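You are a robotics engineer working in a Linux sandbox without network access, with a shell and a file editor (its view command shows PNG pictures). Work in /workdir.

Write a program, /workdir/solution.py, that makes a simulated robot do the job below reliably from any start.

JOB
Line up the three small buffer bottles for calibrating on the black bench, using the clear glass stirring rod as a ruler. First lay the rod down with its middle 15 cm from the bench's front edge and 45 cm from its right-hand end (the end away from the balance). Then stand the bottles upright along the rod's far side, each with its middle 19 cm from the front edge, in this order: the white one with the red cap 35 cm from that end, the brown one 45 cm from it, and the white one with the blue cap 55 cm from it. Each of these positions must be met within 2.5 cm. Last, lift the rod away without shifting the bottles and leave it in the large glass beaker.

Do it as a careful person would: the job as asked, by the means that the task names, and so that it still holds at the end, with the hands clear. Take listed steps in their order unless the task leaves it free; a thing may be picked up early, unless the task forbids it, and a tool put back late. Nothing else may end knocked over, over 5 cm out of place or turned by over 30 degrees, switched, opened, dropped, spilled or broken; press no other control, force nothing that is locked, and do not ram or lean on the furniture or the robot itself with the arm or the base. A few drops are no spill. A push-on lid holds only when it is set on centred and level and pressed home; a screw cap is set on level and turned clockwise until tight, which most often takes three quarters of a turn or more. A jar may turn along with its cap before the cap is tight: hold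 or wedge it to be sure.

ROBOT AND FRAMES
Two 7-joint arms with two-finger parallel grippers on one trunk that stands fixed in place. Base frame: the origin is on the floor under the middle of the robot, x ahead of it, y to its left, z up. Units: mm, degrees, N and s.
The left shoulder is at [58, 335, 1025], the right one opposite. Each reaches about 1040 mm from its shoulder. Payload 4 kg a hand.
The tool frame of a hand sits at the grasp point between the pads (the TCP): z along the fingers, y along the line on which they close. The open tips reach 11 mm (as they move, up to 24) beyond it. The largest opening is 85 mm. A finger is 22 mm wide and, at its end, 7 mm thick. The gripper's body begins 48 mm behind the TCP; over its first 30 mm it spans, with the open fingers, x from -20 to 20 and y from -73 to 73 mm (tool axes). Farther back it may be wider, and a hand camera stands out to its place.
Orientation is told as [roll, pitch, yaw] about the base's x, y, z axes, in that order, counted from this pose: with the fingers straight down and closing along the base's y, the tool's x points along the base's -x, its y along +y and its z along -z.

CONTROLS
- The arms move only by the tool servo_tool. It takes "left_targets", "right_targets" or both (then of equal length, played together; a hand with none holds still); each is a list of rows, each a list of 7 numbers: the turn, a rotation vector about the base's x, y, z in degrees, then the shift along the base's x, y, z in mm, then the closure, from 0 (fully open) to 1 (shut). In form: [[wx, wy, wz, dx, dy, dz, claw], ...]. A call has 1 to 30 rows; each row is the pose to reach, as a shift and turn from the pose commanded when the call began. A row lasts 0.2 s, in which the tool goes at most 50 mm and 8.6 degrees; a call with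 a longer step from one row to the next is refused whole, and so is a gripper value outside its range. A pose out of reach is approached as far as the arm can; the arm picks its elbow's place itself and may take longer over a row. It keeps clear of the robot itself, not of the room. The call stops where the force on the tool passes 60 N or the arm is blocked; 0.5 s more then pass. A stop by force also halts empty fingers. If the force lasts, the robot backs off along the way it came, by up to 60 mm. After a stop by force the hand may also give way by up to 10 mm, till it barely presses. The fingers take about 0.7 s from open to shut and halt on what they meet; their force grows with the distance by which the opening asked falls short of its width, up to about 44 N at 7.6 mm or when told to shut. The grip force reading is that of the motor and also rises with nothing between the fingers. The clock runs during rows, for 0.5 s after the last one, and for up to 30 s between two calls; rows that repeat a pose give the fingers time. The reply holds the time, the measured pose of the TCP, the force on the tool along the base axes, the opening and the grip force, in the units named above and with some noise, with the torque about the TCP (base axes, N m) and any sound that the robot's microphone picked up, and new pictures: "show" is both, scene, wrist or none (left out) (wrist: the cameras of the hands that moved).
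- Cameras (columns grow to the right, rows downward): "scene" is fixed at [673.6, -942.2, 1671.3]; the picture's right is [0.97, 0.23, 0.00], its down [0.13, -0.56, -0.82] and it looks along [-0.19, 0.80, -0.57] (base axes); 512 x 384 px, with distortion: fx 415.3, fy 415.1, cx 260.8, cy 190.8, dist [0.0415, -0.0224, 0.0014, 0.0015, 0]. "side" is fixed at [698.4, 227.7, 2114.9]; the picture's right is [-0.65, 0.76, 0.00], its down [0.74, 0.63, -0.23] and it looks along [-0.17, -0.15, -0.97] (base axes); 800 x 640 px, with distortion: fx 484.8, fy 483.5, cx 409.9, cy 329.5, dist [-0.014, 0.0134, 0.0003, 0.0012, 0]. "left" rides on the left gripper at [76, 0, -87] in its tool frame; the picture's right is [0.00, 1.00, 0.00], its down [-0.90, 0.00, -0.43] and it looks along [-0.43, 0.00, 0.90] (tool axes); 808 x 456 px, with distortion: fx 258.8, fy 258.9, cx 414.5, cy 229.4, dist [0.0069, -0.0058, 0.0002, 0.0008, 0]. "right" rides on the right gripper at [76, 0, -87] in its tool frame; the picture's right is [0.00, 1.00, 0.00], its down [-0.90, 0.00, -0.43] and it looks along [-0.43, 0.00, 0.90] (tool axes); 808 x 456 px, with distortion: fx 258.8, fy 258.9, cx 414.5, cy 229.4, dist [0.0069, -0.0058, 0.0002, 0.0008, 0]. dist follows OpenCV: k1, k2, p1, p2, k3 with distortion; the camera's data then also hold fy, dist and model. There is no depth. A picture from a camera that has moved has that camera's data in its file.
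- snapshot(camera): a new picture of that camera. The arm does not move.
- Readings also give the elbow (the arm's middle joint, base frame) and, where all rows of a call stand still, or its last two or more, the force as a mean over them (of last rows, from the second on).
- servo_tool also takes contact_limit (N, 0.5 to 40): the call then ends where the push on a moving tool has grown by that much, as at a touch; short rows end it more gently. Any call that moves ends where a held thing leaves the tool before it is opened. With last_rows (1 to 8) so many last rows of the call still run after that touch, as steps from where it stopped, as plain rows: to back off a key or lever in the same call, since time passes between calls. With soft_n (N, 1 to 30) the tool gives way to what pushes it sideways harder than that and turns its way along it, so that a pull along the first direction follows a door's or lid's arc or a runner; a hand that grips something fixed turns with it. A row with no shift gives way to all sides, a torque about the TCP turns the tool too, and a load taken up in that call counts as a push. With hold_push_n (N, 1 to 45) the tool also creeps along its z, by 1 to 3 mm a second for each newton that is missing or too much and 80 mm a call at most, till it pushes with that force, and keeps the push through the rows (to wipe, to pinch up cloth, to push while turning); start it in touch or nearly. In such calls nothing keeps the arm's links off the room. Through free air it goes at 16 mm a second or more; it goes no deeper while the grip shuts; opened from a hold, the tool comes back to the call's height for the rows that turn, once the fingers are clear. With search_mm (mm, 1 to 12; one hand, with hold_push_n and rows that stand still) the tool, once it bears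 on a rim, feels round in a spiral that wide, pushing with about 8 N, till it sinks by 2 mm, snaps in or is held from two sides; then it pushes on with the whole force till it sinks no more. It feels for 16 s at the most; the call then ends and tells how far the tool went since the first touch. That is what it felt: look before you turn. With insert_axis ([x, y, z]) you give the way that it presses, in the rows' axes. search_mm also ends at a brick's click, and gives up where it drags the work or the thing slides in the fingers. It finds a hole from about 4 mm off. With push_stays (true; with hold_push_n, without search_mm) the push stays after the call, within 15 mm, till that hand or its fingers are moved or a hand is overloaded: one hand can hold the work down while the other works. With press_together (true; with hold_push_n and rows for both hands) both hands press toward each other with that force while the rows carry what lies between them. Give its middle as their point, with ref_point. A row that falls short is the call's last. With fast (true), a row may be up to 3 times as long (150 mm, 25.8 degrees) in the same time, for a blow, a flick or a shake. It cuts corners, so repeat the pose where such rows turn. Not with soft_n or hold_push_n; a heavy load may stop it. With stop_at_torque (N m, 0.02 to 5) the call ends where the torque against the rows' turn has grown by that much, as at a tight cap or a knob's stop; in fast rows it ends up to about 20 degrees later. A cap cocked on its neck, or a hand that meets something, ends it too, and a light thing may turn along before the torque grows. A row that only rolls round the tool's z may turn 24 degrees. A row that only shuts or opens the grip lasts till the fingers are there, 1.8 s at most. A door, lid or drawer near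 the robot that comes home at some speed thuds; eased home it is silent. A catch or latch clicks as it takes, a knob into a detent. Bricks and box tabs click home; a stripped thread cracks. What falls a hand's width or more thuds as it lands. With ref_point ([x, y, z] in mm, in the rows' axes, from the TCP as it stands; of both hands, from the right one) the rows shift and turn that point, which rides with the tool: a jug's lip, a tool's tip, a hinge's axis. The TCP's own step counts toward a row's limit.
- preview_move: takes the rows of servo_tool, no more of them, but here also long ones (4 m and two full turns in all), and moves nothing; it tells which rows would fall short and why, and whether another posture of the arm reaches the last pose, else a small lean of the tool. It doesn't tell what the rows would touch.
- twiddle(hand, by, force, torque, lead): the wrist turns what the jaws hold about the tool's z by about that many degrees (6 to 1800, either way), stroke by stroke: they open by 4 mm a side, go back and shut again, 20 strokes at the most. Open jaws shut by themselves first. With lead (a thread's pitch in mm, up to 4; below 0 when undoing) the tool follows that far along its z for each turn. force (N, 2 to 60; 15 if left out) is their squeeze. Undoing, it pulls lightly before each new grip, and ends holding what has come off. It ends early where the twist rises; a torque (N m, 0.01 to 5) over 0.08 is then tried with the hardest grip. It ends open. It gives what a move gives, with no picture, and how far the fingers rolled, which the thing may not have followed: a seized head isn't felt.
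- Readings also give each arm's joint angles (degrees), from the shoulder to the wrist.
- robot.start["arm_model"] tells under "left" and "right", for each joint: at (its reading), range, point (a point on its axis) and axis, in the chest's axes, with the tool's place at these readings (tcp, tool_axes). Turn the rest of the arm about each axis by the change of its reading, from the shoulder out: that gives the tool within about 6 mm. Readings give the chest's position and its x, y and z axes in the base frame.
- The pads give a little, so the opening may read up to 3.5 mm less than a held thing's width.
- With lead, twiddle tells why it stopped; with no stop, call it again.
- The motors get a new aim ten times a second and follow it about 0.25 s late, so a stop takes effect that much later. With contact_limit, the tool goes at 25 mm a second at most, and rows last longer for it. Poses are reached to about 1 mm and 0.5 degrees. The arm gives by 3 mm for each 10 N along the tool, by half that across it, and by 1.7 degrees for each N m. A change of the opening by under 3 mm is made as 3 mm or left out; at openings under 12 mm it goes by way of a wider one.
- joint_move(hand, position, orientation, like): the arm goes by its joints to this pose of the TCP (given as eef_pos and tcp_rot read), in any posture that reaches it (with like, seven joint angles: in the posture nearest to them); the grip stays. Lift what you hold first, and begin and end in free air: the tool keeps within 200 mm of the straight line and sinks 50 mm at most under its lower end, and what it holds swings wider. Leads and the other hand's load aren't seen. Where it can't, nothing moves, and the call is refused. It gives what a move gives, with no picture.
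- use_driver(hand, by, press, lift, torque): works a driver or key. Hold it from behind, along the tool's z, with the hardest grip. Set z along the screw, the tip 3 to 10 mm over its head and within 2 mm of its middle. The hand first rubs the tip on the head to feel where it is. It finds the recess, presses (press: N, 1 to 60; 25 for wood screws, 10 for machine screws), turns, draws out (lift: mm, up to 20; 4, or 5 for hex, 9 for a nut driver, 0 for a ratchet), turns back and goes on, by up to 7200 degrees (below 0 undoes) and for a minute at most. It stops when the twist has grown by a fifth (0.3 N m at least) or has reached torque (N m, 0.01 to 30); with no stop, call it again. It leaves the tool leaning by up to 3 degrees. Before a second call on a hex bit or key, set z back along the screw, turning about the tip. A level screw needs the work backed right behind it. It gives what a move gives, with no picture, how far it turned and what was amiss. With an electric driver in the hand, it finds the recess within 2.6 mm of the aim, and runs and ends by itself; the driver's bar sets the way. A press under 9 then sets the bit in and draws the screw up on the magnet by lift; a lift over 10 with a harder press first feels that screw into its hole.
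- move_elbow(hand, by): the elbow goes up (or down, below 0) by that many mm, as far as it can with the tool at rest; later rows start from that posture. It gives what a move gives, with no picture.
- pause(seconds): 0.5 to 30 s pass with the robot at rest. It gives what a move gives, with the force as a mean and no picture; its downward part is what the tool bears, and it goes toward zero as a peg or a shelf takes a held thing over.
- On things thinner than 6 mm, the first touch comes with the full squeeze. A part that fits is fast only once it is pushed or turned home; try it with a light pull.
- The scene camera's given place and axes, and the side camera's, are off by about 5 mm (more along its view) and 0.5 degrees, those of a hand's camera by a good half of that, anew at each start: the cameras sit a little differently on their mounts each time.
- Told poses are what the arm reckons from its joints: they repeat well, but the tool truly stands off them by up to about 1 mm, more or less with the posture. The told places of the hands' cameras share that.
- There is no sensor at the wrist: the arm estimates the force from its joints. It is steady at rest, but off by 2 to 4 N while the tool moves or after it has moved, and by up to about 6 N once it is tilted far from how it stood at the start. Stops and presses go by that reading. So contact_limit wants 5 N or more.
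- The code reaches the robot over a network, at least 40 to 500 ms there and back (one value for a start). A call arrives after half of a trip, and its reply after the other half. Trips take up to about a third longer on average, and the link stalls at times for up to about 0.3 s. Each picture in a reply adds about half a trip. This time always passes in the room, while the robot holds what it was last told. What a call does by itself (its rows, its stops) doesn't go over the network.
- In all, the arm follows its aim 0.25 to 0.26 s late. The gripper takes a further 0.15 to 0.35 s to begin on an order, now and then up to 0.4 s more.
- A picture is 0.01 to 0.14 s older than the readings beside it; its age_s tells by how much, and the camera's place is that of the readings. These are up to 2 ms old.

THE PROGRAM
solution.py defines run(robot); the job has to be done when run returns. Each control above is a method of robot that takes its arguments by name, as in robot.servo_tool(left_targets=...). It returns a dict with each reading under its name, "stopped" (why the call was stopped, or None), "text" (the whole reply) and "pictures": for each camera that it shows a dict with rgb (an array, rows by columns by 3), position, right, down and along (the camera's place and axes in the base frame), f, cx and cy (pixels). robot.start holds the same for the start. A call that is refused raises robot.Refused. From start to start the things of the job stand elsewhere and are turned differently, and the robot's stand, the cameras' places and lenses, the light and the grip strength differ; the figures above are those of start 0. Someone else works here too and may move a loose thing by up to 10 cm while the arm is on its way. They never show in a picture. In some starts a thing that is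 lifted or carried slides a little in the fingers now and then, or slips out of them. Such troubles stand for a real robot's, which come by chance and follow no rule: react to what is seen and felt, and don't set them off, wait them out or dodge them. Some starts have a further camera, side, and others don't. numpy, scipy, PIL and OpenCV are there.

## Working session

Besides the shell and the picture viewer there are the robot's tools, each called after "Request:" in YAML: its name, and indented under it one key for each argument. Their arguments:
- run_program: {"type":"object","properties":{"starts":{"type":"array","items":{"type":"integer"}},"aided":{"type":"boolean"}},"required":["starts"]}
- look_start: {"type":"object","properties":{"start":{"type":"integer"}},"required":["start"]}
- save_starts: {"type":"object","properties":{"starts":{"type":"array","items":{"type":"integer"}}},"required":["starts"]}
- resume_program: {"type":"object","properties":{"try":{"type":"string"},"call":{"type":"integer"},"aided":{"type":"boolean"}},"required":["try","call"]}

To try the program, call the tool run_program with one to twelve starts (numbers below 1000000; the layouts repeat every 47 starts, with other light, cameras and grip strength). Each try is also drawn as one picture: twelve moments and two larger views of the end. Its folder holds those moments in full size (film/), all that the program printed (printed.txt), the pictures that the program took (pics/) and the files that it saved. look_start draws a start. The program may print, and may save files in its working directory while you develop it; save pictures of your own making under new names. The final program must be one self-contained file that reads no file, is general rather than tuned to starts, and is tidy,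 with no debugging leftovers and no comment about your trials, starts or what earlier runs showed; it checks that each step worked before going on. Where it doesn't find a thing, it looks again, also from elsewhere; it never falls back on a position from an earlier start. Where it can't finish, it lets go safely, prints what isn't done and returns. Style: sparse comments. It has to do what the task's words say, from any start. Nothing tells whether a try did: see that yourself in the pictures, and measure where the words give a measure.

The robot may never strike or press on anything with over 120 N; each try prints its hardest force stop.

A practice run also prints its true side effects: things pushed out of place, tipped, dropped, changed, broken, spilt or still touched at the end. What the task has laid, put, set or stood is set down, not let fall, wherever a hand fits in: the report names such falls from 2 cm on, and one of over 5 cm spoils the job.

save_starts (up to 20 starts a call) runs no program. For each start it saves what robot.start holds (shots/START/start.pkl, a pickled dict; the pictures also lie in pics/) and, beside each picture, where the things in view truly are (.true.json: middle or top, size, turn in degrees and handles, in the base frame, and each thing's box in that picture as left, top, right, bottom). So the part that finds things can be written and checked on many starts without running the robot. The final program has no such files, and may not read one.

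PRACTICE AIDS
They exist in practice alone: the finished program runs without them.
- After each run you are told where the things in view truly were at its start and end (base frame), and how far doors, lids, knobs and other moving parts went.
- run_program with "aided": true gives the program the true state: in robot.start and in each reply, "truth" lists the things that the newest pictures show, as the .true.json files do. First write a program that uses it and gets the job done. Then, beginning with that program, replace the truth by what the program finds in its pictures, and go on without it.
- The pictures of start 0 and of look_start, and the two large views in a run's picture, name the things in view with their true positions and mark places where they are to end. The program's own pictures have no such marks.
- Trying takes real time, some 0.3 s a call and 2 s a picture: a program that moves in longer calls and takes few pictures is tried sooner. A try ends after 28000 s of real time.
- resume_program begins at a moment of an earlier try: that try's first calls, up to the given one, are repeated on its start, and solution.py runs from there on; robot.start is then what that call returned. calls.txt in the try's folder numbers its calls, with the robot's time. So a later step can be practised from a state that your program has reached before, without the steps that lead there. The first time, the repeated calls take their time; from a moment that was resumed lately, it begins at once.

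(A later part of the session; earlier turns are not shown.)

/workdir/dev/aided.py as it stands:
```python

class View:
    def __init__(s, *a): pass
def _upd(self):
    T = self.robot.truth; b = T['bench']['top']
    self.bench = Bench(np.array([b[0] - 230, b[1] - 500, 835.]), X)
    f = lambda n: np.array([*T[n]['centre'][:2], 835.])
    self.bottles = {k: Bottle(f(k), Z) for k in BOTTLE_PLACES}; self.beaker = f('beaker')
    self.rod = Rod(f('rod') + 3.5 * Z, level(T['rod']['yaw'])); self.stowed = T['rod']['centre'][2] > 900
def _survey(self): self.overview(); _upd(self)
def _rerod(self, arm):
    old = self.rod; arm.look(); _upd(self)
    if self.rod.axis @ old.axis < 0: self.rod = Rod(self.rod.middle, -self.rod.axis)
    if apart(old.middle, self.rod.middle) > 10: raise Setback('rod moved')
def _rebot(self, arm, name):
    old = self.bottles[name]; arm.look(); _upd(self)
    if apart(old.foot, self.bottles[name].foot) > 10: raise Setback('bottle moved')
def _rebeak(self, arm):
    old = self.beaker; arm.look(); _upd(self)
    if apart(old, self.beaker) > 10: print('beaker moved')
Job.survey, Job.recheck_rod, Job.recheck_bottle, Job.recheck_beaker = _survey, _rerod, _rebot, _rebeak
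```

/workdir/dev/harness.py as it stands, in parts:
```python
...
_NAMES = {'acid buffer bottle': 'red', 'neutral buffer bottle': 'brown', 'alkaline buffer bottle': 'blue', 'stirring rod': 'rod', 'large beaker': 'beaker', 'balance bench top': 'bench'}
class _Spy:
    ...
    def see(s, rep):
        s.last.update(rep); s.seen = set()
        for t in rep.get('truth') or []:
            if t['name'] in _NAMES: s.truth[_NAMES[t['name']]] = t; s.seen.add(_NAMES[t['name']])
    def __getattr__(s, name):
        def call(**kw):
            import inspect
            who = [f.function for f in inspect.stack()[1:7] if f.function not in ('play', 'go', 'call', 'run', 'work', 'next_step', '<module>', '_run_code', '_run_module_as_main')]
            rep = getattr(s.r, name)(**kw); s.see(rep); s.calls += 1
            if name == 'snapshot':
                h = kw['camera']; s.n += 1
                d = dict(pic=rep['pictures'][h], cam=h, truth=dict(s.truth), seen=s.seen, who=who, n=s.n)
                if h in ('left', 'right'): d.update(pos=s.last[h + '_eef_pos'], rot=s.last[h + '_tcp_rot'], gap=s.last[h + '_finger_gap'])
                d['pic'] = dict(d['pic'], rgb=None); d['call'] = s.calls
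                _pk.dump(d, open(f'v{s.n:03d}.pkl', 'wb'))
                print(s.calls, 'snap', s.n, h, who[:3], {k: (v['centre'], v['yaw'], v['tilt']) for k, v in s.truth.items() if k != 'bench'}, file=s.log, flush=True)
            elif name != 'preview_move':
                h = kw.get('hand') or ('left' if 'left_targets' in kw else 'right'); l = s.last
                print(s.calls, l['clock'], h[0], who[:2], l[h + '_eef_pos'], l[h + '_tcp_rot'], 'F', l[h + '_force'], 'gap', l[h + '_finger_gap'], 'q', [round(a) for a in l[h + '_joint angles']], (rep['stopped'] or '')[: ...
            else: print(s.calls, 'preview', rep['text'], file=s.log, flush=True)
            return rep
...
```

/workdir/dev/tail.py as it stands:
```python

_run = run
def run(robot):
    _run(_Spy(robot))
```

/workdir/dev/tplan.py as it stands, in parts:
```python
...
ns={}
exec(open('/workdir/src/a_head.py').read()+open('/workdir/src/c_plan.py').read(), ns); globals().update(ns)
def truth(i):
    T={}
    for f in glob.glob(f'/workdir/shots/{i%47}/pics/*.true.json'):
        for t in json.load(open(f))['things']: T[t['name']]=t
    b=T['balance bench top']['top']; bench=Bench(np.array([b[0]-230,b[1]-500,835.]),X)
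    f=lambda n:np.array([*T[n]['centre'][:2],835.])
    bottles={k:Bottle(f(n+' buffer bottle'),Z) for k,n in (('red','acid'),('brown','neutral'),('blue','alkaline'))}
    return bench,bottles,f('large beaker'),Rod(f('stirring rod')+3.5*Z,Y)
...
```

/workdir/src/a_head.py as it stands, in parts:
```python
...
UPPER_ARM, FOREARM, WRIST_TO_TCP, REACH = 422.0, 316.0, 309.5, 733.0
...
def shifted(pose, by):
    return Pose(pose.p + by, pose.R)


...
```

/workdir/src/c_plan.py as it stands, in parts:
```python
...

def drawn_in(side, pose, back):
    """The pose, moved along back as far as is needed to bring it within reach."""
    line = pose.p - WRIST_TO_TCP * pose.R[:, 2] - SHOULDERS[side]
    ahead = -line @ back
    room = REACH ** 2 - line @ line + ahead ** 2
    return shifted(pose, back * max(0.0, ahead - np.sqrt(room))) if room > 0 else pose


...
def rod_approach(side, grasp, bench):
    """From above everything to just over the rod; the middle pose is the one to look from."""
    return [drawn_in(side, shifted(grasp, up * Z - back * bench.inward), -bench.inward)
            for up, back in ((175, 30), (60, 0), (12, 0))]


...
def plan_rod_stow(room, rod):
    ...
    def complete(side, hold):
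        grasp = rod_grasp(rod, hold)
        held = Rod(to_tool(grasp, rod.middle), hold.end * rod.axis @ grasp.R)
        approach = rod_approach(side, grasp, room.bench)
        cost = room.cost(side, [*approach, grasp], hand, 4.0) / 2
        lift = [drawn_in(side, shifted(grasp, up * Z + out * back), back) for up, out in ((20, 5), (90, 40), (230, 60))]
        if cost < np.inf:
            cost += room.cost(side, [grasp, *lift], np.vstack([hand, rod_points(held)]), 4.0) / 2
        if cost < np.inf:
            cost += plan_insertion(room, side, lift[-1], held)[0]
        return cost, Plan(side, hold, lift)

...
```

Request:
run_program:
  starts: [0,13]
  aided: true

```text
start 0: the program ran to its end; ended at 218 s after 110 calls; force stops 0; side effects: none; picture: runs/010_start0/film.png
truly, at the start (base frame, mm): stirring rod middle [722.0, -202.0, 838.0], turned 90.0 degrees; balance bench top top [760.0, 50.0, 835.0], turned 0.0 degrees; acid buffer bottle middle [839.0, -180.0, 900.0], turned -29.0 degrees; neutral buffer bottle middle [859.0, -81.0, 900.0], turned 76.0 degrees; alkaline buffer bottle middle [868.0, 58.0, 900.0], turned -17.0 degrees; large beaker middle [611.0, 419.0, 908.0], turned 176.0 degrees
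truly, at the end (base frame, mm): stirring rod middle [617.0, 398.0, 943.0], turned 106.0 degrees; balance bench top top [760.0, 50.0, 835.0], turned 0.0 degrees; acid buffer bottle middle [725.0, -100.0, 900.0], turned -21.0 degrees; neutral buffer bottle middle [725.0, 1.0, 900.0], turned 85.0 degrees; alkaline buffer bottle middle [725.0, 100.0, 900.0], turned 13.0 degrees; large beaker middle [611.0, 419.0, 908.0], turned 176.0 degrees; bench balance tare key middle [703.0, 571.0, 939.0], slid to -0.0 (shut 0.0, open 2.0)
truly, parts that move: bench balance tare key slides from 0 (shut) to 2 (open) mm: -0 at the start, -0 to -0 on the way, -0 at the end

start 13: the program ran to its end; ended at 315 s after 149 calls; force stops 0; side effects: none; picture: runs/010_start13/film.png
truly, at the start (base frame, mm): stirring rod middle [848.0, -197.0, 838.0], turned 90.0 degrees; balance bench top top [810.0, 50.0, 835.0], turned 0.0 degrees; acid buffer bottle middle [909.0, -204.0, 900.0], turned 17.0 degrees; neutral buffer bottle middle [930.0, -97.0, 900.0], turned -146.0 degrees; alkaline buffer bottle middle [893.0, 117.0, 900.0], turned 132.0 degrees; large beaker middle [790.0, 346.0, 908.0], turned 137.0 degrees
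truly, at the end (base frame, mm): stirring rod middle [805.0, 362.0, 942.0], turned 47.0 degrees; balance bench top top [810.0, 50.0, 835.0], turned 0.0 degrees; acid buffer bottle middle [775.0, -99.0, 900.0], turned 11.0 degrees; neutral buffer bottle middle [775.0, 0.0, 900.0], turned -152.0 degrees; alkaline buffer bottle middle [774.0, 101.0, 900.0], turned 143.0 degrees; large beaker middle [790.0, 346.0, 908.0], turned 137.0 degrees; bench balance tare key middle [753.0, 571.0, 939.0], slid to -0.0 (shut 0.0, open 2.0)
truly, parts that move: bench balance tare key slides from 0 (shut) to 2 (open) mm: -0 at the start, -0 to -0 on the way, -0 at the end; spares drawer slides from 0 (shut) to 350 (open) mm: 0 at the start, 0 to 0 on the way, 0 at the end; weighing drawer slides from 0 (shut) to 350 (open) mm: 0 at the start, 0 to 0 on the way, 0 at the end
Trying again: the fingers missed the rod
Trying again: there is no safe way into the beaker
```

```bash
cd /workdir; grep -n -E 'take_rod|withdraw|stow' runs/010_start13/log.txt | cut -c1-210 | head -48
```

```text
17:17 40.4 r ['take_rod', 'lay_rod'] [787.9, -272.9, 1035.7] [13.1, 0.1, -89.8] F [-0.8, 1.5, -0.7] gap 20.0 q [6, 59, 10, 13, -8, 95, 87]  []
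18:18 42.2 r ['take_rod', 'lay_rod'] [830.8, -271.9, 921.2] [13.0, 0.1, -90.0] F [0.2, 0.7, 0.3] gap 20.0 q [6, 69, 9, 13, -8, 85, 87]  []
19:19 snap 5 right ['look', '_rerod', 'take_rod'] {'rod': ([848.0, -197.0, 838.0], 90.0, 0), 'red': ([909.0, -204.0, 900.0], 17.0, 0), 'brown': ([930.0, -97.0, 900.0], -146.0, 0), 'blue': ([893.0, 117.0, 900.0]
20:20 43.7 r ['take_rod', 'lay_rod'] [830.9, -271.8, 921.7] [13.1, 0.1, -90.0] F [0.7, 1.4, 0.3] gap 20.0 q [6, 68, 9, 14, -8, 85, 87]  []
21:21 46.7 r ['take_rod', 'lay_rod'] [841.7, -272.2, 873.3] [12.6, -0.1, -90.0] F [0.5, -0.2, -1.5] gap 20.0 q [5, 73, 9, 11, -8, 83, 86]  []
22:22 49.8 r ['feel', 'take_rod'] [842.7, -271.5, 863.1] [13.0, 0.1, -90.0] F [-0.9, 1.0, 1.0] gap 20.0 q [6, 72, 9, 15, -8, 80, 87] stopped in row 11 (right hand): the force on the tool changed by as much as w
23:23 50.8 r ['take_rod', 'lay_rod'] [842.8, -271.6, 863.1] [13.1, 0.1, -90.0] F [-1.0, 0.8, 3.1] gap 20.0 q [6, 72, 9, 16, -8, 79, 87]  []
24:24 52.2 r ['grip', 'take_rod'] [842.8, -272.2, 860.3] [13.1, 0.1, -90.0] F [-0.6, 1.5, -0.1] gap 0.0 q [6, 72, 9, 16, -8, 79, 87]  []
25:25 53.6 r ['grip', 'withdraw'] [843.2, -272.1, 862.4] [13.2, 0.0, -90.0] F [1.0, -0.3, 2.4] gap 14.7 q [6, 72, 9, 16, -8, 79, 87]  []
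26:26 55.5 r ['withdraw'] [831.2, -272.2, 917.9] [13.0, 0.0, -90.0] F [1.1, 1.1, -2.2] gap 14.7 q [6, 69, 8, 14, -7, 85, 86]  []
27:27 58.5 r ['withdraw'] [789.8, -272.3, 1034.9] [13.3, 0.0, -90.0] F [-0.8, 2.1, -1.7] gap 14.7 q [6, 59, 8, 13, -6, 95, 86]  []
33:33 72.4 r ['take_rod', 'lay_rod'] [734.5, -188.4, 1034.9] [5.9, 0.1, -90.2] F [-0.9, 0.9, -1.2] gap 20.0 q [13, 59, 8, 13, -6, 103, 79]  []
34:34 74.2 r ['take_rod', 'lay_rod'] [778.5, -187.5, 920.6] [6.0, -0.1, -89.9] F [0.5, 1.9, -0.6] gap 20.0 q [12, 68, 8, 14, -6, 92, 80]  []
35:35 snap 8 right ['look', '_rerod', 'take_rod'] {'rod': ([783.0, -138.0, 839.0], 90.0, 89), 'red': ([909.0, -204.0, 900.0], 17.0, 0), 'brown': ([930.0, -97.0, 900.0], -146.0, 0), 'blue': ([893.0, 117.0, 900.0
36:36 75.6 r ['take_rod', 'lay_rod'] [778.9, -188.4, 920.2] [6.0, -0.1, -89.9] F [-0.4, 2.9, -1.8] gap 20.0 q [12, 68, 8, 14, -6, 92, 80]  []
37:37 78.6 r ['take_rod', 'lay_rod'] [781.1, -188.1, 872.4] [6.0, -0.1, -89.9] F [-0.4, 0.9, -1.8] gap 20.0 q [13, 67, 7, 24, -6, 83, 80]  []
38:38 81.7 r ['feel', 'take_rod'] [780.8, -188.1, 861.5] [6.0, -0.1, -89.9] F [-0.9, -0.3, 0.1] gap 20.0 q [13, 68, 7, 25, -6, 82, 80] stopped in row 10 (right hand): the force on the tool changed by as much as
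39:39 82.7 r ['take_rod', 'lay_rod'] [781.0, -188.2, 861.5] [6.1, -0.1, -90.4] F [-1.0, -0.8, 1.2] gap 20.0 q [13, 68, 7, 25, -6, 81, 80]  []
40:40 84.3 r ['grip', 'take_rod'] [780.8, -187.3, 861.0] [6.0, 0.1, -90.3] F [-0.6, 1.2, 0.9] gap 6.9 q [13, 68, 7, 26, -6, 81, 80]  []
102:102 215.2 l ['take_rod', 'stow_rod'] [670.5, 51.9, 1035.0] [2.7, -0.1, -90.1] F [-0.5, 2.1, 4.5] gap 20.0 q [30, 59, 41, 14, -36, 108, -109]  []
103:103 217.0 l ['take_rod', 'stow_rod'] [718.5, 52.0, 918.6] [3.0, -0.3, -90.1] F [-1.2, 0.7, 2.8] gap 20.0 q [28, 67, 39, 17, -36, 96, -107]  []
104:104 snap 20 left ['look', '_rerod', 'take_rod'] {'rod': ([725.0, -1.0, 838.0], 90.0, 90), 'red': ([775.0, -99.0, 900.0], 11.0, 0), 'brown': ([775.0, 0.0, 900.0], -152.0, 0), 'blue': ([774.0, 101.0, 900.0], 
105:105 218.4 l ['take_rod', 'stow_rod'] [718.8, 51.4, 920.0] [2.9, 0.2, -90.1] F [0.2, -0.6, 1.4] gap 20.0 q [28, 68, 39, 14, -36, 98, -108]  []
106:106 221.4 l ['take_rod', 'stow_rod'] [724.3, 52.2, 873.7] [3.1, -0.4, -89.6] F [0.2, -0.2, 2.5] gap 20.0 q [30, 69, 43, 24, -39, 90, -105]  []
107:107 224.6 l ['feel', 'take_rod'] [723.8, 51.9, 859.8] [3.3, 0.0, -90.0] F [-0.6, -0.3, 6.6] gap 20.0 q [31, 69, 43, 26, -38, 87, -104]  []
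108:108 225.6 l ['take_rod', 'stow_rod'] [724.1, 51.8, 859.7] [2.9, 0.2, -90.0] F [-1.7, -0.8, 8.1] gap 20.0 q [30, 70, 42, 24, -38, 89, -104]  []
109:109 227.2 l ['grip', 'take_rod'] [722.8, 51.1, 859.2] [2.7, 0.0, -90.0] F [-4.0, 0.6, 8.3] gap 6.9 q [30, 70, 42, 24, -39, 89, -104]  []
110:110 229.0 l ['stow_rod'] [719.9, 52.8, 876.3] [3.3, 0.3, -90.0] F [1.4, -0.6, 0.2] gap 6.9 q [31, 68, 43, 26, -38, 89, -104]  []
111:111 231.0 l ['stow_rod'] [684.0, 52.2, 950.0] [2.9, 0.1, -90.0] F [-0.2, -1.6, 0.7] gap 6.9 q [35, 60, 43, 32, -35, 92, -103]  []
112:112 233.6 l ['stow_rod'] [638.0, 52.5, 1089.5] [2.9, 0.1, -90.0] F [-0.2, 0.0, 1.9] gap 6.9 q [31, 54, 41, 15, -34, 112, -110]  []
113:113 236.3 l ['withdraw'] [683.7, 51.9, 949.9] [2.9, 0.0, -90.0] F [-0.5, -0.8, 3.1] gap 6.9 q [35, 60, 43, 33, -36, 92, -103]  []
114:114 240.3 l ['set_down', 'withdraw'] [722.5, 51.1, 873.4] [2.9, 0.1, -90.0] F [0.1, 0.0, 1.8] gap 6.9 q [30, 69, 41, 23, -37, 90, -105]  []
117:117 246.5 l ['grip', 'withdraw'] [722.6, 50.9, 859.5] [2.4, -0.1, -90.0] F [-0.3, 0.2, 1.6] gap 22.1 q [30, 70, 41, 24, -37, 89, -105]  []
118:118 248.3 l ['withdraw'] [716.5, 51.2, 913.8] [2.4, 0.0, -90.0] F [-1.6, -1.2, 0.2] gap 22.1 q [28, 68, 40, 17, -37, 97, -108]  []
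119:119 251.1 l ['withdraw'] [666.8, 50.9, 1035.3] [2.5, -0.1, -90.0] F [1.3, 0.0, 1.5] gap 22.1 q [30, 58, 40, 16, -34, 107, -109]  []
125:125 264.3 l ['take_rod', 'stow_rod'] [669.7, 51.3, 1035.4] [2.8, -0.3, -90.0] F [-0.8, 0.8, 2.9] gap 20.0 q [30, 58, 41, 16, -36, 107, -109]  []
126:126 266.4 l ['take_rod', 'stow_rod'] [718.7, 51.1, 919.6] [3.2, -0.1, -89.7] F [-0.3, 1.1, 0.7] gap 20.0 q [28, 67, 39, 17, -35, 96, -108]  []
127:127 snap 23 left ['look', '_rerod', 'take_rod'] {'rod': ([724.0, -2.0, 838.0], 90.0, 90), 'red': ([775.0, -99.0, 900.0], 11.0, 0), 'brown': ([775.0, 0.0, 900.0], -152.0, 0), 'blue': ([774.0, 101.0, 900.0], 
128:128 267.8 l ['take_rod', 'stow_rod'] [718.7, 51.2, 919.5] [3.2, -0.1, -90.2] F [0.1, -0.7, 2.1] gap 20.0 q [28, 67, 39, 17, -35, 96, -107]  []
129:129 270.8 l ['take_rod', 'stow_rod'] [722.5, 50.7, 872.7] [2.6, 0.2, -90.2] F [0.7, -0.9, 2.3] gap 20.0 q [29, 70, 38, 22, -35, 91, -106]  []
130:130 273.8 l ['feel', 'take_rod'] [722.8, 51.1, 859.5] [3.2, -0.1, -89.7] F [-0.9, 1.2, 5.5] gap 20.0 q [31, 69, 42, 27, -38, 87, -104]  []
131:131 274.8 l ['take_rod', 'stow_rod'] [722.8, 51.1, 859.5] [3.2, -0.1, -89.7] F [-1.0, 1.4, 6.7] gap 20.0 q [31, 69, 42, 27, -38, 87, -104]  []
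132:132 276.2 l ['grip', 'take_rod'] [722.2, 50.0, 859.6] [3.0, 0.2, -90.3] F [-3.6, 0.1, 6.3] gap 6.9 q [31, 70, 42, 25, -38, 88, -104]  []
133:133 278.0 l ['stow_rod'] [718.8, 52.4, 877.1] [3.2, -0.2, -89.7] F [-0.1, 0.4, -0.3] gap 6.9 q [31, 68, 42, 27, -38, 88, -104]  []
134:134 280.0 l ['stow_rod'] [682.6, 50.9, 949.6] [2.6, 0.1, -89.8] F [-1.3, -1.4, 1.4] gap 6.9 q [35, 60, 42, 32, -35, 93, -104]  []
135:135 282.6 l ['stow_rod'] [637.0, 50.8, 1089.4] [3.0, 0.0, -90.2] F [0.4, -0.5, 2.2] gap 6.9 q [32, 54, 41, 15, -34, 112, -110]  []
136:136 286.6 l ['stow_rod'] [717.1, 271.5, 1109.9] [0.0, 42.2, -135.0] F [-1.2, 0.3, -0.3] gap 6.9 q [48, 41, 56, 63, -1, 62, -52]  []
137:137 snap 24 left ['look', '_rebeak', 'stow_rod'] {'rod': ([700.0, 254.0, 1060.0], 45.0, 93), 'red': ([775.0, -99.0, 900.0], 11.0, 0), 'brown': ([775.0, 0.0, 900.0], -152.0, 0), 'blue': ([774.0, 101.0, 900.0
```

View /workdir/runs/010_start0/film.png

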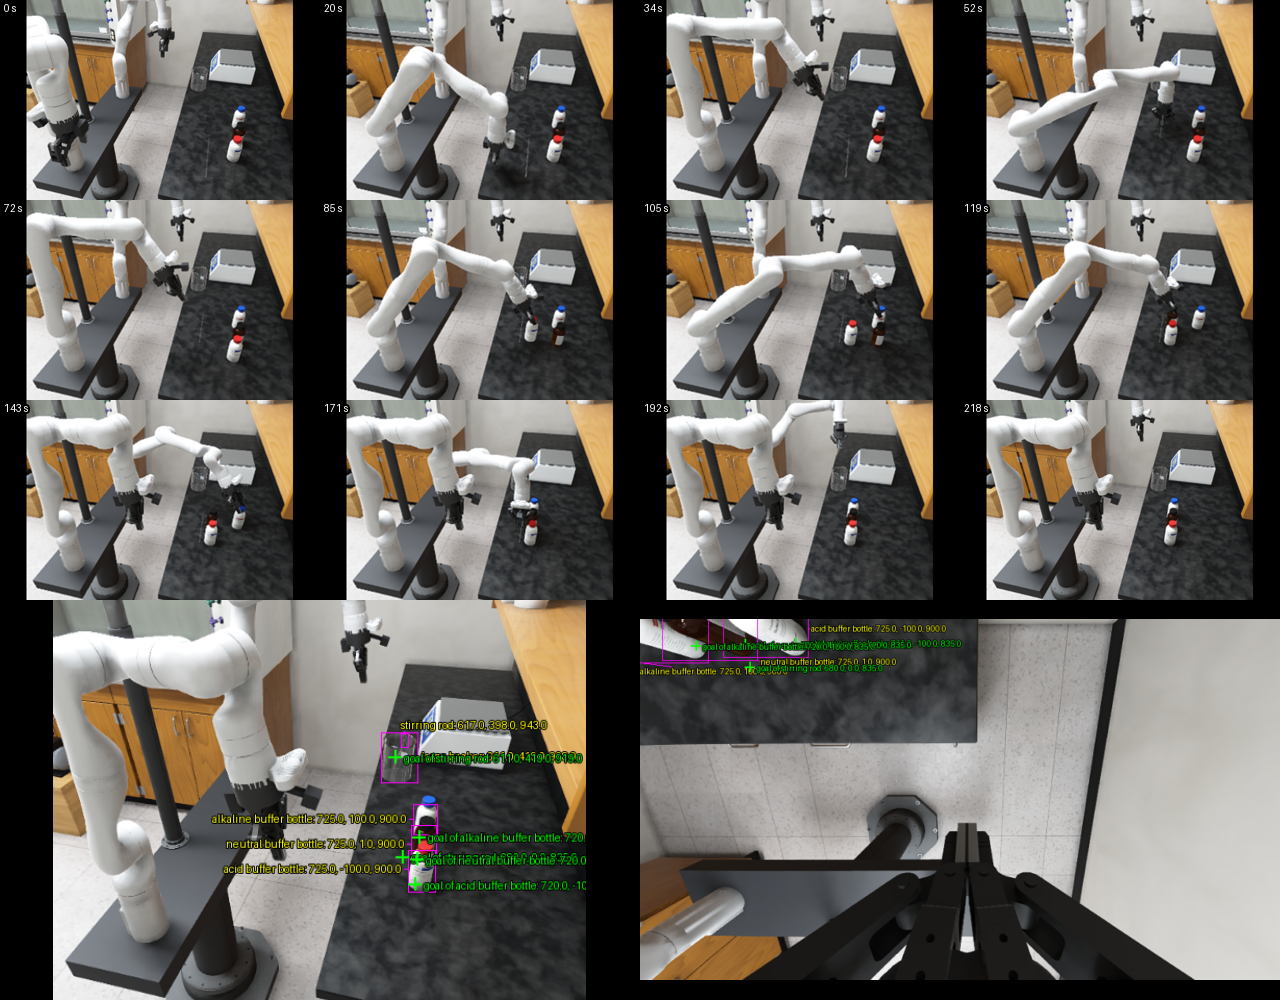

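```bash
cd /workdir; python3 - <<'E'
s=open('dev/harness.py').read()
s=s.replace("""            if t['name'] in _NAMES: s.truth[_NAMES[t['name']]] = t; s.seen.add(_NAMES[t['name']])""","""            if t['name'] in _NAMES:
                k = _NAMES[t['name']]; o = s.truth.get(k)
                if o and k != 'bench' and (np.abs(np.subtract(o['centre'], t['centre'])).max() > 1 or (k != 'rod' and abs(o['tilt'] - t['tilt']) > 1)):
                    print('      ~', k, o['centre'], '->', t['centre'], t['yaw'], t['tilt'], t['foot_top_z'], file=s.log, flush=True)
                s.truth[k] = t; s.seen.add(k)""")
s=s.replace(""", who[:3], {k: (v['centre'], v['yaw'], v['tilt']) for k, v in s.truth.items() if k != 'bench'}, file""",""", who[1:3], file""")
open('dev/harness.py','w').write(s)
s=open('src/c_plan.py').read()
s=s.replace('''def drawn_in(side, pose, back):''','''def drawn_in(side, pose, back, reach=REACH):''').replace("room = REACH ** 2 - line","room = reach ** 2 - line")
s=s.replace('''    return [drawn_in(side, shifted(grasp, up * Z - back * bench.inward), -bench.inward)
            for up, back in ((175, 30), (60, 0), (12, 0))]''','''    return [drawn_in(side, shifted(grasp, up * Z), -bench.inward, reach)
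            for up, reach in ((175, REACH - 15), (60, REACH), (12, REACH))]''')
s=s.replace('''        lift = [drawn_in(side, shifted(grasp, up * Z + out * back), back) for up, out in ((20, 5), (90, 40), (230, 60))]''','''        lift = [drawn_in(side, shifted(grasp, up * Z + out * back), back, reach)
                for up, out, reach in ((20, 5, REACH), (80, 40, REACH), (200, 60, REACH - 15))]''')
open('src/c_plan.py','w').write(s)
E
python3 dev/tplan.py | grep -c NONE
cat src/a_head.py src/c_plan.py src/d_arm.py src/e_job.py dev/harness.py dev/aided.py dev/tail.py > solution.py
```

```text
0
```

Request:
run_program:
  starts: [1,2,3,4,5,6,7,13]
  aided: true

```text
start 1: the program ran to its end; ended at 224 s after 110 calls; force stops 0; side effects: none; picture: runs/011_start1/film.png
truly, at the start (base frame, mm): stirring rod middle [765.0, -160.0, 838.0], turned 90.0 degrees; balance bench top top [760.0, 100.0, 835.0], turned 0.0 degrees; acid buffer bottle middle [836.0, -209.0, 900.0], turned -57.0 degrees; neutral buffer bottle middle [856.0, -73.0, 900.0], turned -118.0 degrees; alkaline buffer bottle middle [845.0, 258.0, 900.0], turned -41.0 degrees; large beaker middle [855.0, 453.0, 908.0], turned -61.0 degrees
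truly, at the end (base frame, mm): stirring rod middle [870.0, 469.0, 943.0], turned 45.0 degrees; balance bench top top [760.0, 100.0, 835.0], turned 0.0 degrees; acid buffer bottle middle [725.0, -49.0, 900.0], turned -43.0 degrees; neutral buffer bottle middle [725.0, 50.0, 900.0], turned -121.0 degrees; alkaline buffer bottle middle [726.0, 150.0, 900.0], turned -51.0 degrees; large beaker middle [855.0, 453.0, 908.0], turned -61.0 degrees; bench balance tare key middle [703.0, 621.0, 939.0], slid to -0.0 (shut 0.0, open 2.0); bottle cap middle [726.0, 150.0, 959.0], turned -51.0 degrees
truly, parts that move: bench balance tare key slides from 0 (shut) to 2 (open) mm: -0 at the start, -0 to -0 on the way, -0 at the end

start 2: the program ran to its end; ended at 221 s after 110 calls; force stops 0; side effects: none; picture: runs/011_start2/film.png
truly, at the start (base frame, mm): stirring rod middle [749.0, -152.0, 838.0], turned 90.0 degrees; balance bench top top [760.0, 100.0, 835.0], turned 0.0 degrees; acid buffer bottle middle [854.0, -152.0, 900.0], turned -92.0 degrees; neutral buffer bottle middle [860.0, -50.0, 900.0], turned 0.0 degrees; alkaline buffer bottle middle [884.0, 229.0, 900.0], turned 138.0 degrees; large beaker middle [888.0, 414.0, 908.0], turned 87.0 degrees
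truly, at the end (base frame, mm): stirring rod middle [902.0, 431.0, 943.0], turned 48.0 degrees; balance bench top top [760.0, 100.0, 835.0], turned 0.0 degrees; acid buffer bottle middle [726.0, -49.0, 900.0], turned -82.0 degrees; neutral buffer bottle middle [726.0, 51.0, 900.0], turned -5.0 degrees; alkaline buffer bottle middle [725.0, 149.0, 900.0], turned 130.0 degrees; large beaker middle [888.0, 414.0, 908.0], turned 86.0 degrees; bench balance tare key middle [703.0, 621.0, 939.0], slid to -0.0 (shut 0.0, open 2.0); bottle cap middle [725.0, 149.0, 959.0], turned 130.0 degrees
truly, parts that move: bench balance tare key slides from 0 (shut) to 2 (open) mm: -0 at the start, -0 to -0 on the way, -0 at the end; spares drawer slides from 0 (shut) to 350 (open) mm: 0 at the start, 0 to 0 on the way, 0 at the end; weighing drawer slides from 0 (shut) to 350 (open) mm: 0 at the start, 0 to 0 on the way, 0 at the end

start 3: the program ran to its end; ended at 223 s after 111 calls; force stops 0; side effects: none; picture: runs/011_start3/film.png
truly, at the start (base frame, mm): stirring rod middle [746.0, -186.0, 838.0], turned 90.0 degrees; balance bench top top [760.0, 100.0, 835.0], turned 0.0 degrees; acid buffer bottle middle [830.0, -177.0, 900.0], turned 14.0 degrees; neutral buffer bottle middle [860.0, -50.0, 900.0], turned 0.0 degrees; alkaline buffer bottle middle [838.0, 318.0, 900.0], turned 4.0 degrees; large beaker middle [738.0, 332.0, 908.0], turned 91.0 degrees
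truly, at the end (base frame, mm): stirring rod middle [748.0, 352.0, 942.0], turned 62.0 degrees; balance bench top top [760.0, 100.0, 835.0], turned 0.0 degrees; acid buffer bottle middle [726.0, -50.0, 900.0], turned 25.0 degrees; neutral buffer bottle middle [724.0, 50.0, 900.0], turned -4.0 degrees; alkaline buffer bottle middle [725.0, 150.0, 900.0], turned -10.0 degrees; large beaker middle [738.0, 332.0, 908.0], turned 91.0 degrees; bench balance tare key middle [703.0, 621.0, 939.0], slid to -0.0 (shut 0.0, open 2.0); bottle cap middle [725.0, 150.0, 959.0], turned -10.0 degrees
truly, parts that move: bench balance tare key slides from 0 (shut) to 2 (open) mm: -0 at the start, -0 to -0 on the way, -0 at the end; spares drawer slides from 0 (shut) to 350 (open) mm: 0 at the start, 0 to 0 on the way, 0 at the end

start 4: the program ran to its end; ended at 211 s after 110 calls; force stops 0; side effects: none; picture: runs/011_start4/film.png
truly, at the start (base frame, mm): stirring rod middle [744.0, -225.0, 838.0], turned 90.0 degrees; balance bench top top [760.0, 50.0, 835.0], turned 0.0 degrees; acid buffer bottle middle [864.0, -192.0, 900.0], turned 150.0 degrees; neutral buffer bottle middle [875.0, -105.0, 900.0], turned 99.0 degrees; alkaline buffer bottle middle [844.0, 186.0, 900.0], turned 43.0 degrees; large beaker middle [632.0, 237.0, 908.0], turned 48.0 degrees
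truly, at the end (base frame, mm): stirring rod middle [634.0, 259.0, 943.0], turned 88.0 degrees; balance bench top top [760.0, 50.0, 835.0], turned 0.0 degrees; acid buffer bottle middle [725.0, -100.0, 900.0], turned 160.0 degrees; neutral buffer bottle middle [725.0, 0.0, 900.0], turned 110.0 degrees; alkaline buffer bottle middle [726.0, 100.0, 900.0], turned 35.0 degrees; large beaker middle [632.0, 237.0, 908.0], turned 48.0 degrees; bench balance tare key middle [703.0, 571.0, 939.0], slid to -0.0 (shut 0.0, open 2.0)
truly, parts that move: bench balance tare key slides from 0 (shut) to 2 (open) mm: -0 at the start, -0 to -0 on the way, -0 at the end; spares drawer slides from 0 (shut) to 350 (open) mm: 0 at the start, 0 to 0 on the way, 0 at the end

start 5: the program crashed; ended at 221 s after 112 calls; force stops 0; side effects: none; picture: runs/011_start5/film.png
truly, at the start (base frame, mm): stirring rod middle [753.0, -307.0, 838.0], turned 90.0 degrees; balance bench top top [760.0, 0.0, 835.0], turned 0.0 degrees; acid buffer bottle middle [853.0, -353.0, 900.0], turned 32.0 degrees; neutral buffer bottle middle [843.0, -220.0, 900.0], turned -9.0 degrees; alkaline buffer bottle middle [828.0, 60.0, 900.0], turned 174.0 degrees; large beaker middle [626.0, 373.0, 908.0], turned -20.0 degrees
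truly, at the end (base frame, mm): stirring rod middle [635.0, 394.0, 943.0], turned 73.0 degrees; balance bench top top [760.0, 0.0, 835.0], turned 0.0 degrees; acid buffer bottle middle [725.0, -150.0, 900.0], turned 48.0 degrees; neutral buffer bottle middle [725.0, -50.0, 900.0], turned 5.0 degrees; alkaline buffer bottle middle [726.0, 51.0, 900.0], turned 171.0 degrees; large beaker middle [626.0, 373.0, 908.0], turned -20.0 degrees; bottle cap middle [725.0, -150.0, 959.0], turned 48.0 degrees; bottle cap middle [725.0, -50.0, 959.0], turned 5.0 degrees; bench balance tare key middle [703.0, 521.0, 939.0], slid to -0.0 (shut 0.0, open 2.0); bottle cap middle [726.0, 51.0, 959.0], turned 171.0 degrees
truly, parts that move: bench balance tare key slides from 0 (shut) to 2 (open) mm: -0 at the start, -0 to -0 on the way, -0 at the end; spares drawer slides from 0 (shut) to 350 (open) mm: 0 at the start, 0 to 0 on the way, 0 at the end; weighing drawer slides from 0 (shut) to 350 (open) mm: 0 at the start, 0 to 0 on the way, 0 at the end
Trying again: the left hand fell short of its aim
Traceback (most recent call last):
  File "solution.py", line 750, in run
    _run(_Spy(robot))
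    ~~~~^^^^^^^^^^^^^
  File "solution.py", line 690, in run
    Job(robot).work()
    ~~~~~~~~~~~~~~~^^
  File "solution.py", line 686, in work
    arm.park()
    ~~~~~~~~^^
  File "solution.py", line 494, in park
    self.go(self.parking)
    ~~~~~~~^^^^^^^^^^^^^^
  File "solution.py", line 465, in go
    raise Setback(f"the {self.side} hand fell short of its aim")
<run_path>.Setback: the left hand fell short of its aim

start 6: the program crashed; ended at 216 s after 112 calls; force stops 0; side effects: none; picture: runs/011_start6/film.png
truly, at the start (base frame, mm): stirring rod middle [763.0, -346.0, 838.0], turned 90.0 degrees; balance bench top top [760.0, 0.0, 835.0], turned 0.0 degrees; acid buffer bottle middle [831.0, -350.0, 900.0], turned -43.0 degrees; neutral buffer bottle middle [859.0, -218.0, 900.0], turned 169.0 degrees; alkaline buffer bottle middle [844.0, 17.0, 900.0], turned -136.0 degrees; large beaker middle [665.0, 185.0, 908.0], turned 160.0 degrees
truly, at the end (base frame, mm): stirring rod middle [687.0, 187.0, 943.0], turned -178.0 degrees; balance bench top top [760.0, 0.0, 835.0], turned 0.0 degrees; acid buffer bottle middle [725.0, -151.0, 900.0], turned -27.0 degrees; neutral buffer bottle middle [724.0, -49.0, 900.0], turned -146.0 degrees; alkaline buffer bottle middle [725.0, 49.0, 900.0], turned -137.0 degrees; large beaker middle [665.0, 185.0, 908.0], turned 160.0 degrees; bottle cap middle [725.0, -151.0, 959.0], turned -27.0 degrees; bottle cap middle [724.0, -49.0, 959.0], turned -146.0 degrees; bench balance tare key middle [703.0, 521.0, 939.0], slid to -0.0 (shut 0.0, open 2.0); bottle cap middle [725.0, 49.0, 959.0], turned -137.0 degrees
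truly, parts that move: bench balance tare key slides from 0 (shut) to 2 (open) mm: -0 at the start, -0 to -0 on the way, -0 at the end; spares drawer slides from 0 (shut) to 350 (open) mm: 0 at the start, 0 to 0 on the way, 0 at the end
Trying again: the left hand fell short of its aim
Traceback (most recent call last):
  File "solution.py", line 750, in run
    _run(_Spy(robot))
    ~~~~^^^^^^^^^^^^^
  File "solution.py", line 690, in run
    Job(robot).work()
    ~~~~~~~~~~~~~~~^^
  File "solution.py", line 686, in work
    arm.park()
    ~~~~~~~~^^
  File "solution.py", line 494, in park
    self.go(self.parking)
    ~~~~~~~^^^^^^^^^^^^^^
  File "solution.py", line 465, in go
    raise Setback(f"the {self.side} hand fell short of its aim")
<run_path>.Setback: the left hand fell short of its aim

start 7: the program ran to its end; ended at 244 s after 125 calls; force stops 0; side effects: none; picture: runs/011_start7/film.png
truly, at the start (base frame, mm): stirring rod middle [791.0, -230.0, 838.0], turned 90.0 degrees; balance bench top top [760.0, 50.0, 835.0], turned 0.0 degrees; acid buffer bottle middle [868.0, -205.0, 900.0], turned -35.0 degrees; neutral buffer bottle middle [877.0, -114.0, 900.0], turned 55.0 degrees; alkaline buffer bottle middle [846.0, 174.0, 900.0], turned 177.0 degrees; large beaker middle [588.0, 455.0, 908.0], turned -27.0 degrees
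truly, at the end (base frame, mm): stirring rod middle [587.0, 477.0, 942.0], turned 93.0 degrees; balance bench top top [760.0, 50.0, 835.0], turned 0.0 degrees; acid buffer bottle middle [726.0, -101.0, 900.0], turned -25.0 degrees; neutral buffer bottle middle [725.0, -1.0, 900.0], turned 66.0 degrees; alkaline buffer bottle middle [726.0, 100.0, 900.0], turned 170.0 degrees; large beaker middle [588.0, 455.0, 908.0], turned -27.0 degrees; bench balance tare key middle [703.0, 571.0, 939.0], slid to -0.0 (shut 0.0, open 2.0)
truly, parts that move: bench balance tare key slides from 0 (shut) to 2 (open) mm: -0 at the start, -0 to -0 on the way, -0 at the end; spares drawer slides from 0 (shut) to 350 (open) mm: 0 at the start, 0 to 0 on the way, 0 at the end; weighing drawer slides from 0 (shut) to 350 (open) mm: 0 at the start, 0 to 0 on the way, 0 at the end
Trying again: a finger came down on the rod

start 13: the program ran to its end; ended at 232 s after 110 calls; force stops 0; side effects: none; picture: runs/011_start13/film.png
truly, at the start (base frame, mm): stirring rod middle [848.0, -197.0, 838.0], turned 90.0 degrees; balance bench top top [810.0, 50.0, 835.0], turned 0.0 degrees; acid buffer bottle middle [909.0, -204.0, 900.0], turned 17.0 degrees; neutral buffer bottle middle [930.0, -97.0, 900.0], turned -146.0 degrees; alkaline buffer bottle middle [893.0, 117.0, 900.0], turned 132.0 degrees; large beaker middle [790.0, 346.0, 908.0], turned 137.0 degrees
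truly, at the end (base frame, mm): stirring rod middle [803.0, 364.0, 943.0], turned 58.0 degrees; balance bench top top [810.0, 50.0, 835.0], turned 0.0 degrees; acid buffer bottle middle [775.0, -100.0, 900.0], turned 11.0 degrees; neutral buffer bottle middle [775.0, -1.0, 900.0], turned -152.0 degrees; alkaline buffer bottle middle [776.0, 99.0, 900.0], turned 143.0 degrees; large beaker middle [790.0, 346.0, 908.0], turned 137.0 degrees; bench balance tare key middle [753.0, 571.0, 939.0], slid to -0.0 (shut 0.0, open 2.0)
truly, parts that move: bench balance tare key slides from 0 (shut) to 2 (open) mm: -0 at the start, -0 to -0 on the way, -0 at the end; spares drawer slides from 0 (shut) to 350 (open) mm: 0 at the start, 0 to 0 on the way, 0 at the end; weighing drawer slides from 0 (shut) to 350 (open) mm: 0 at the start, 0 to 0 on the way, 0 at the end
```

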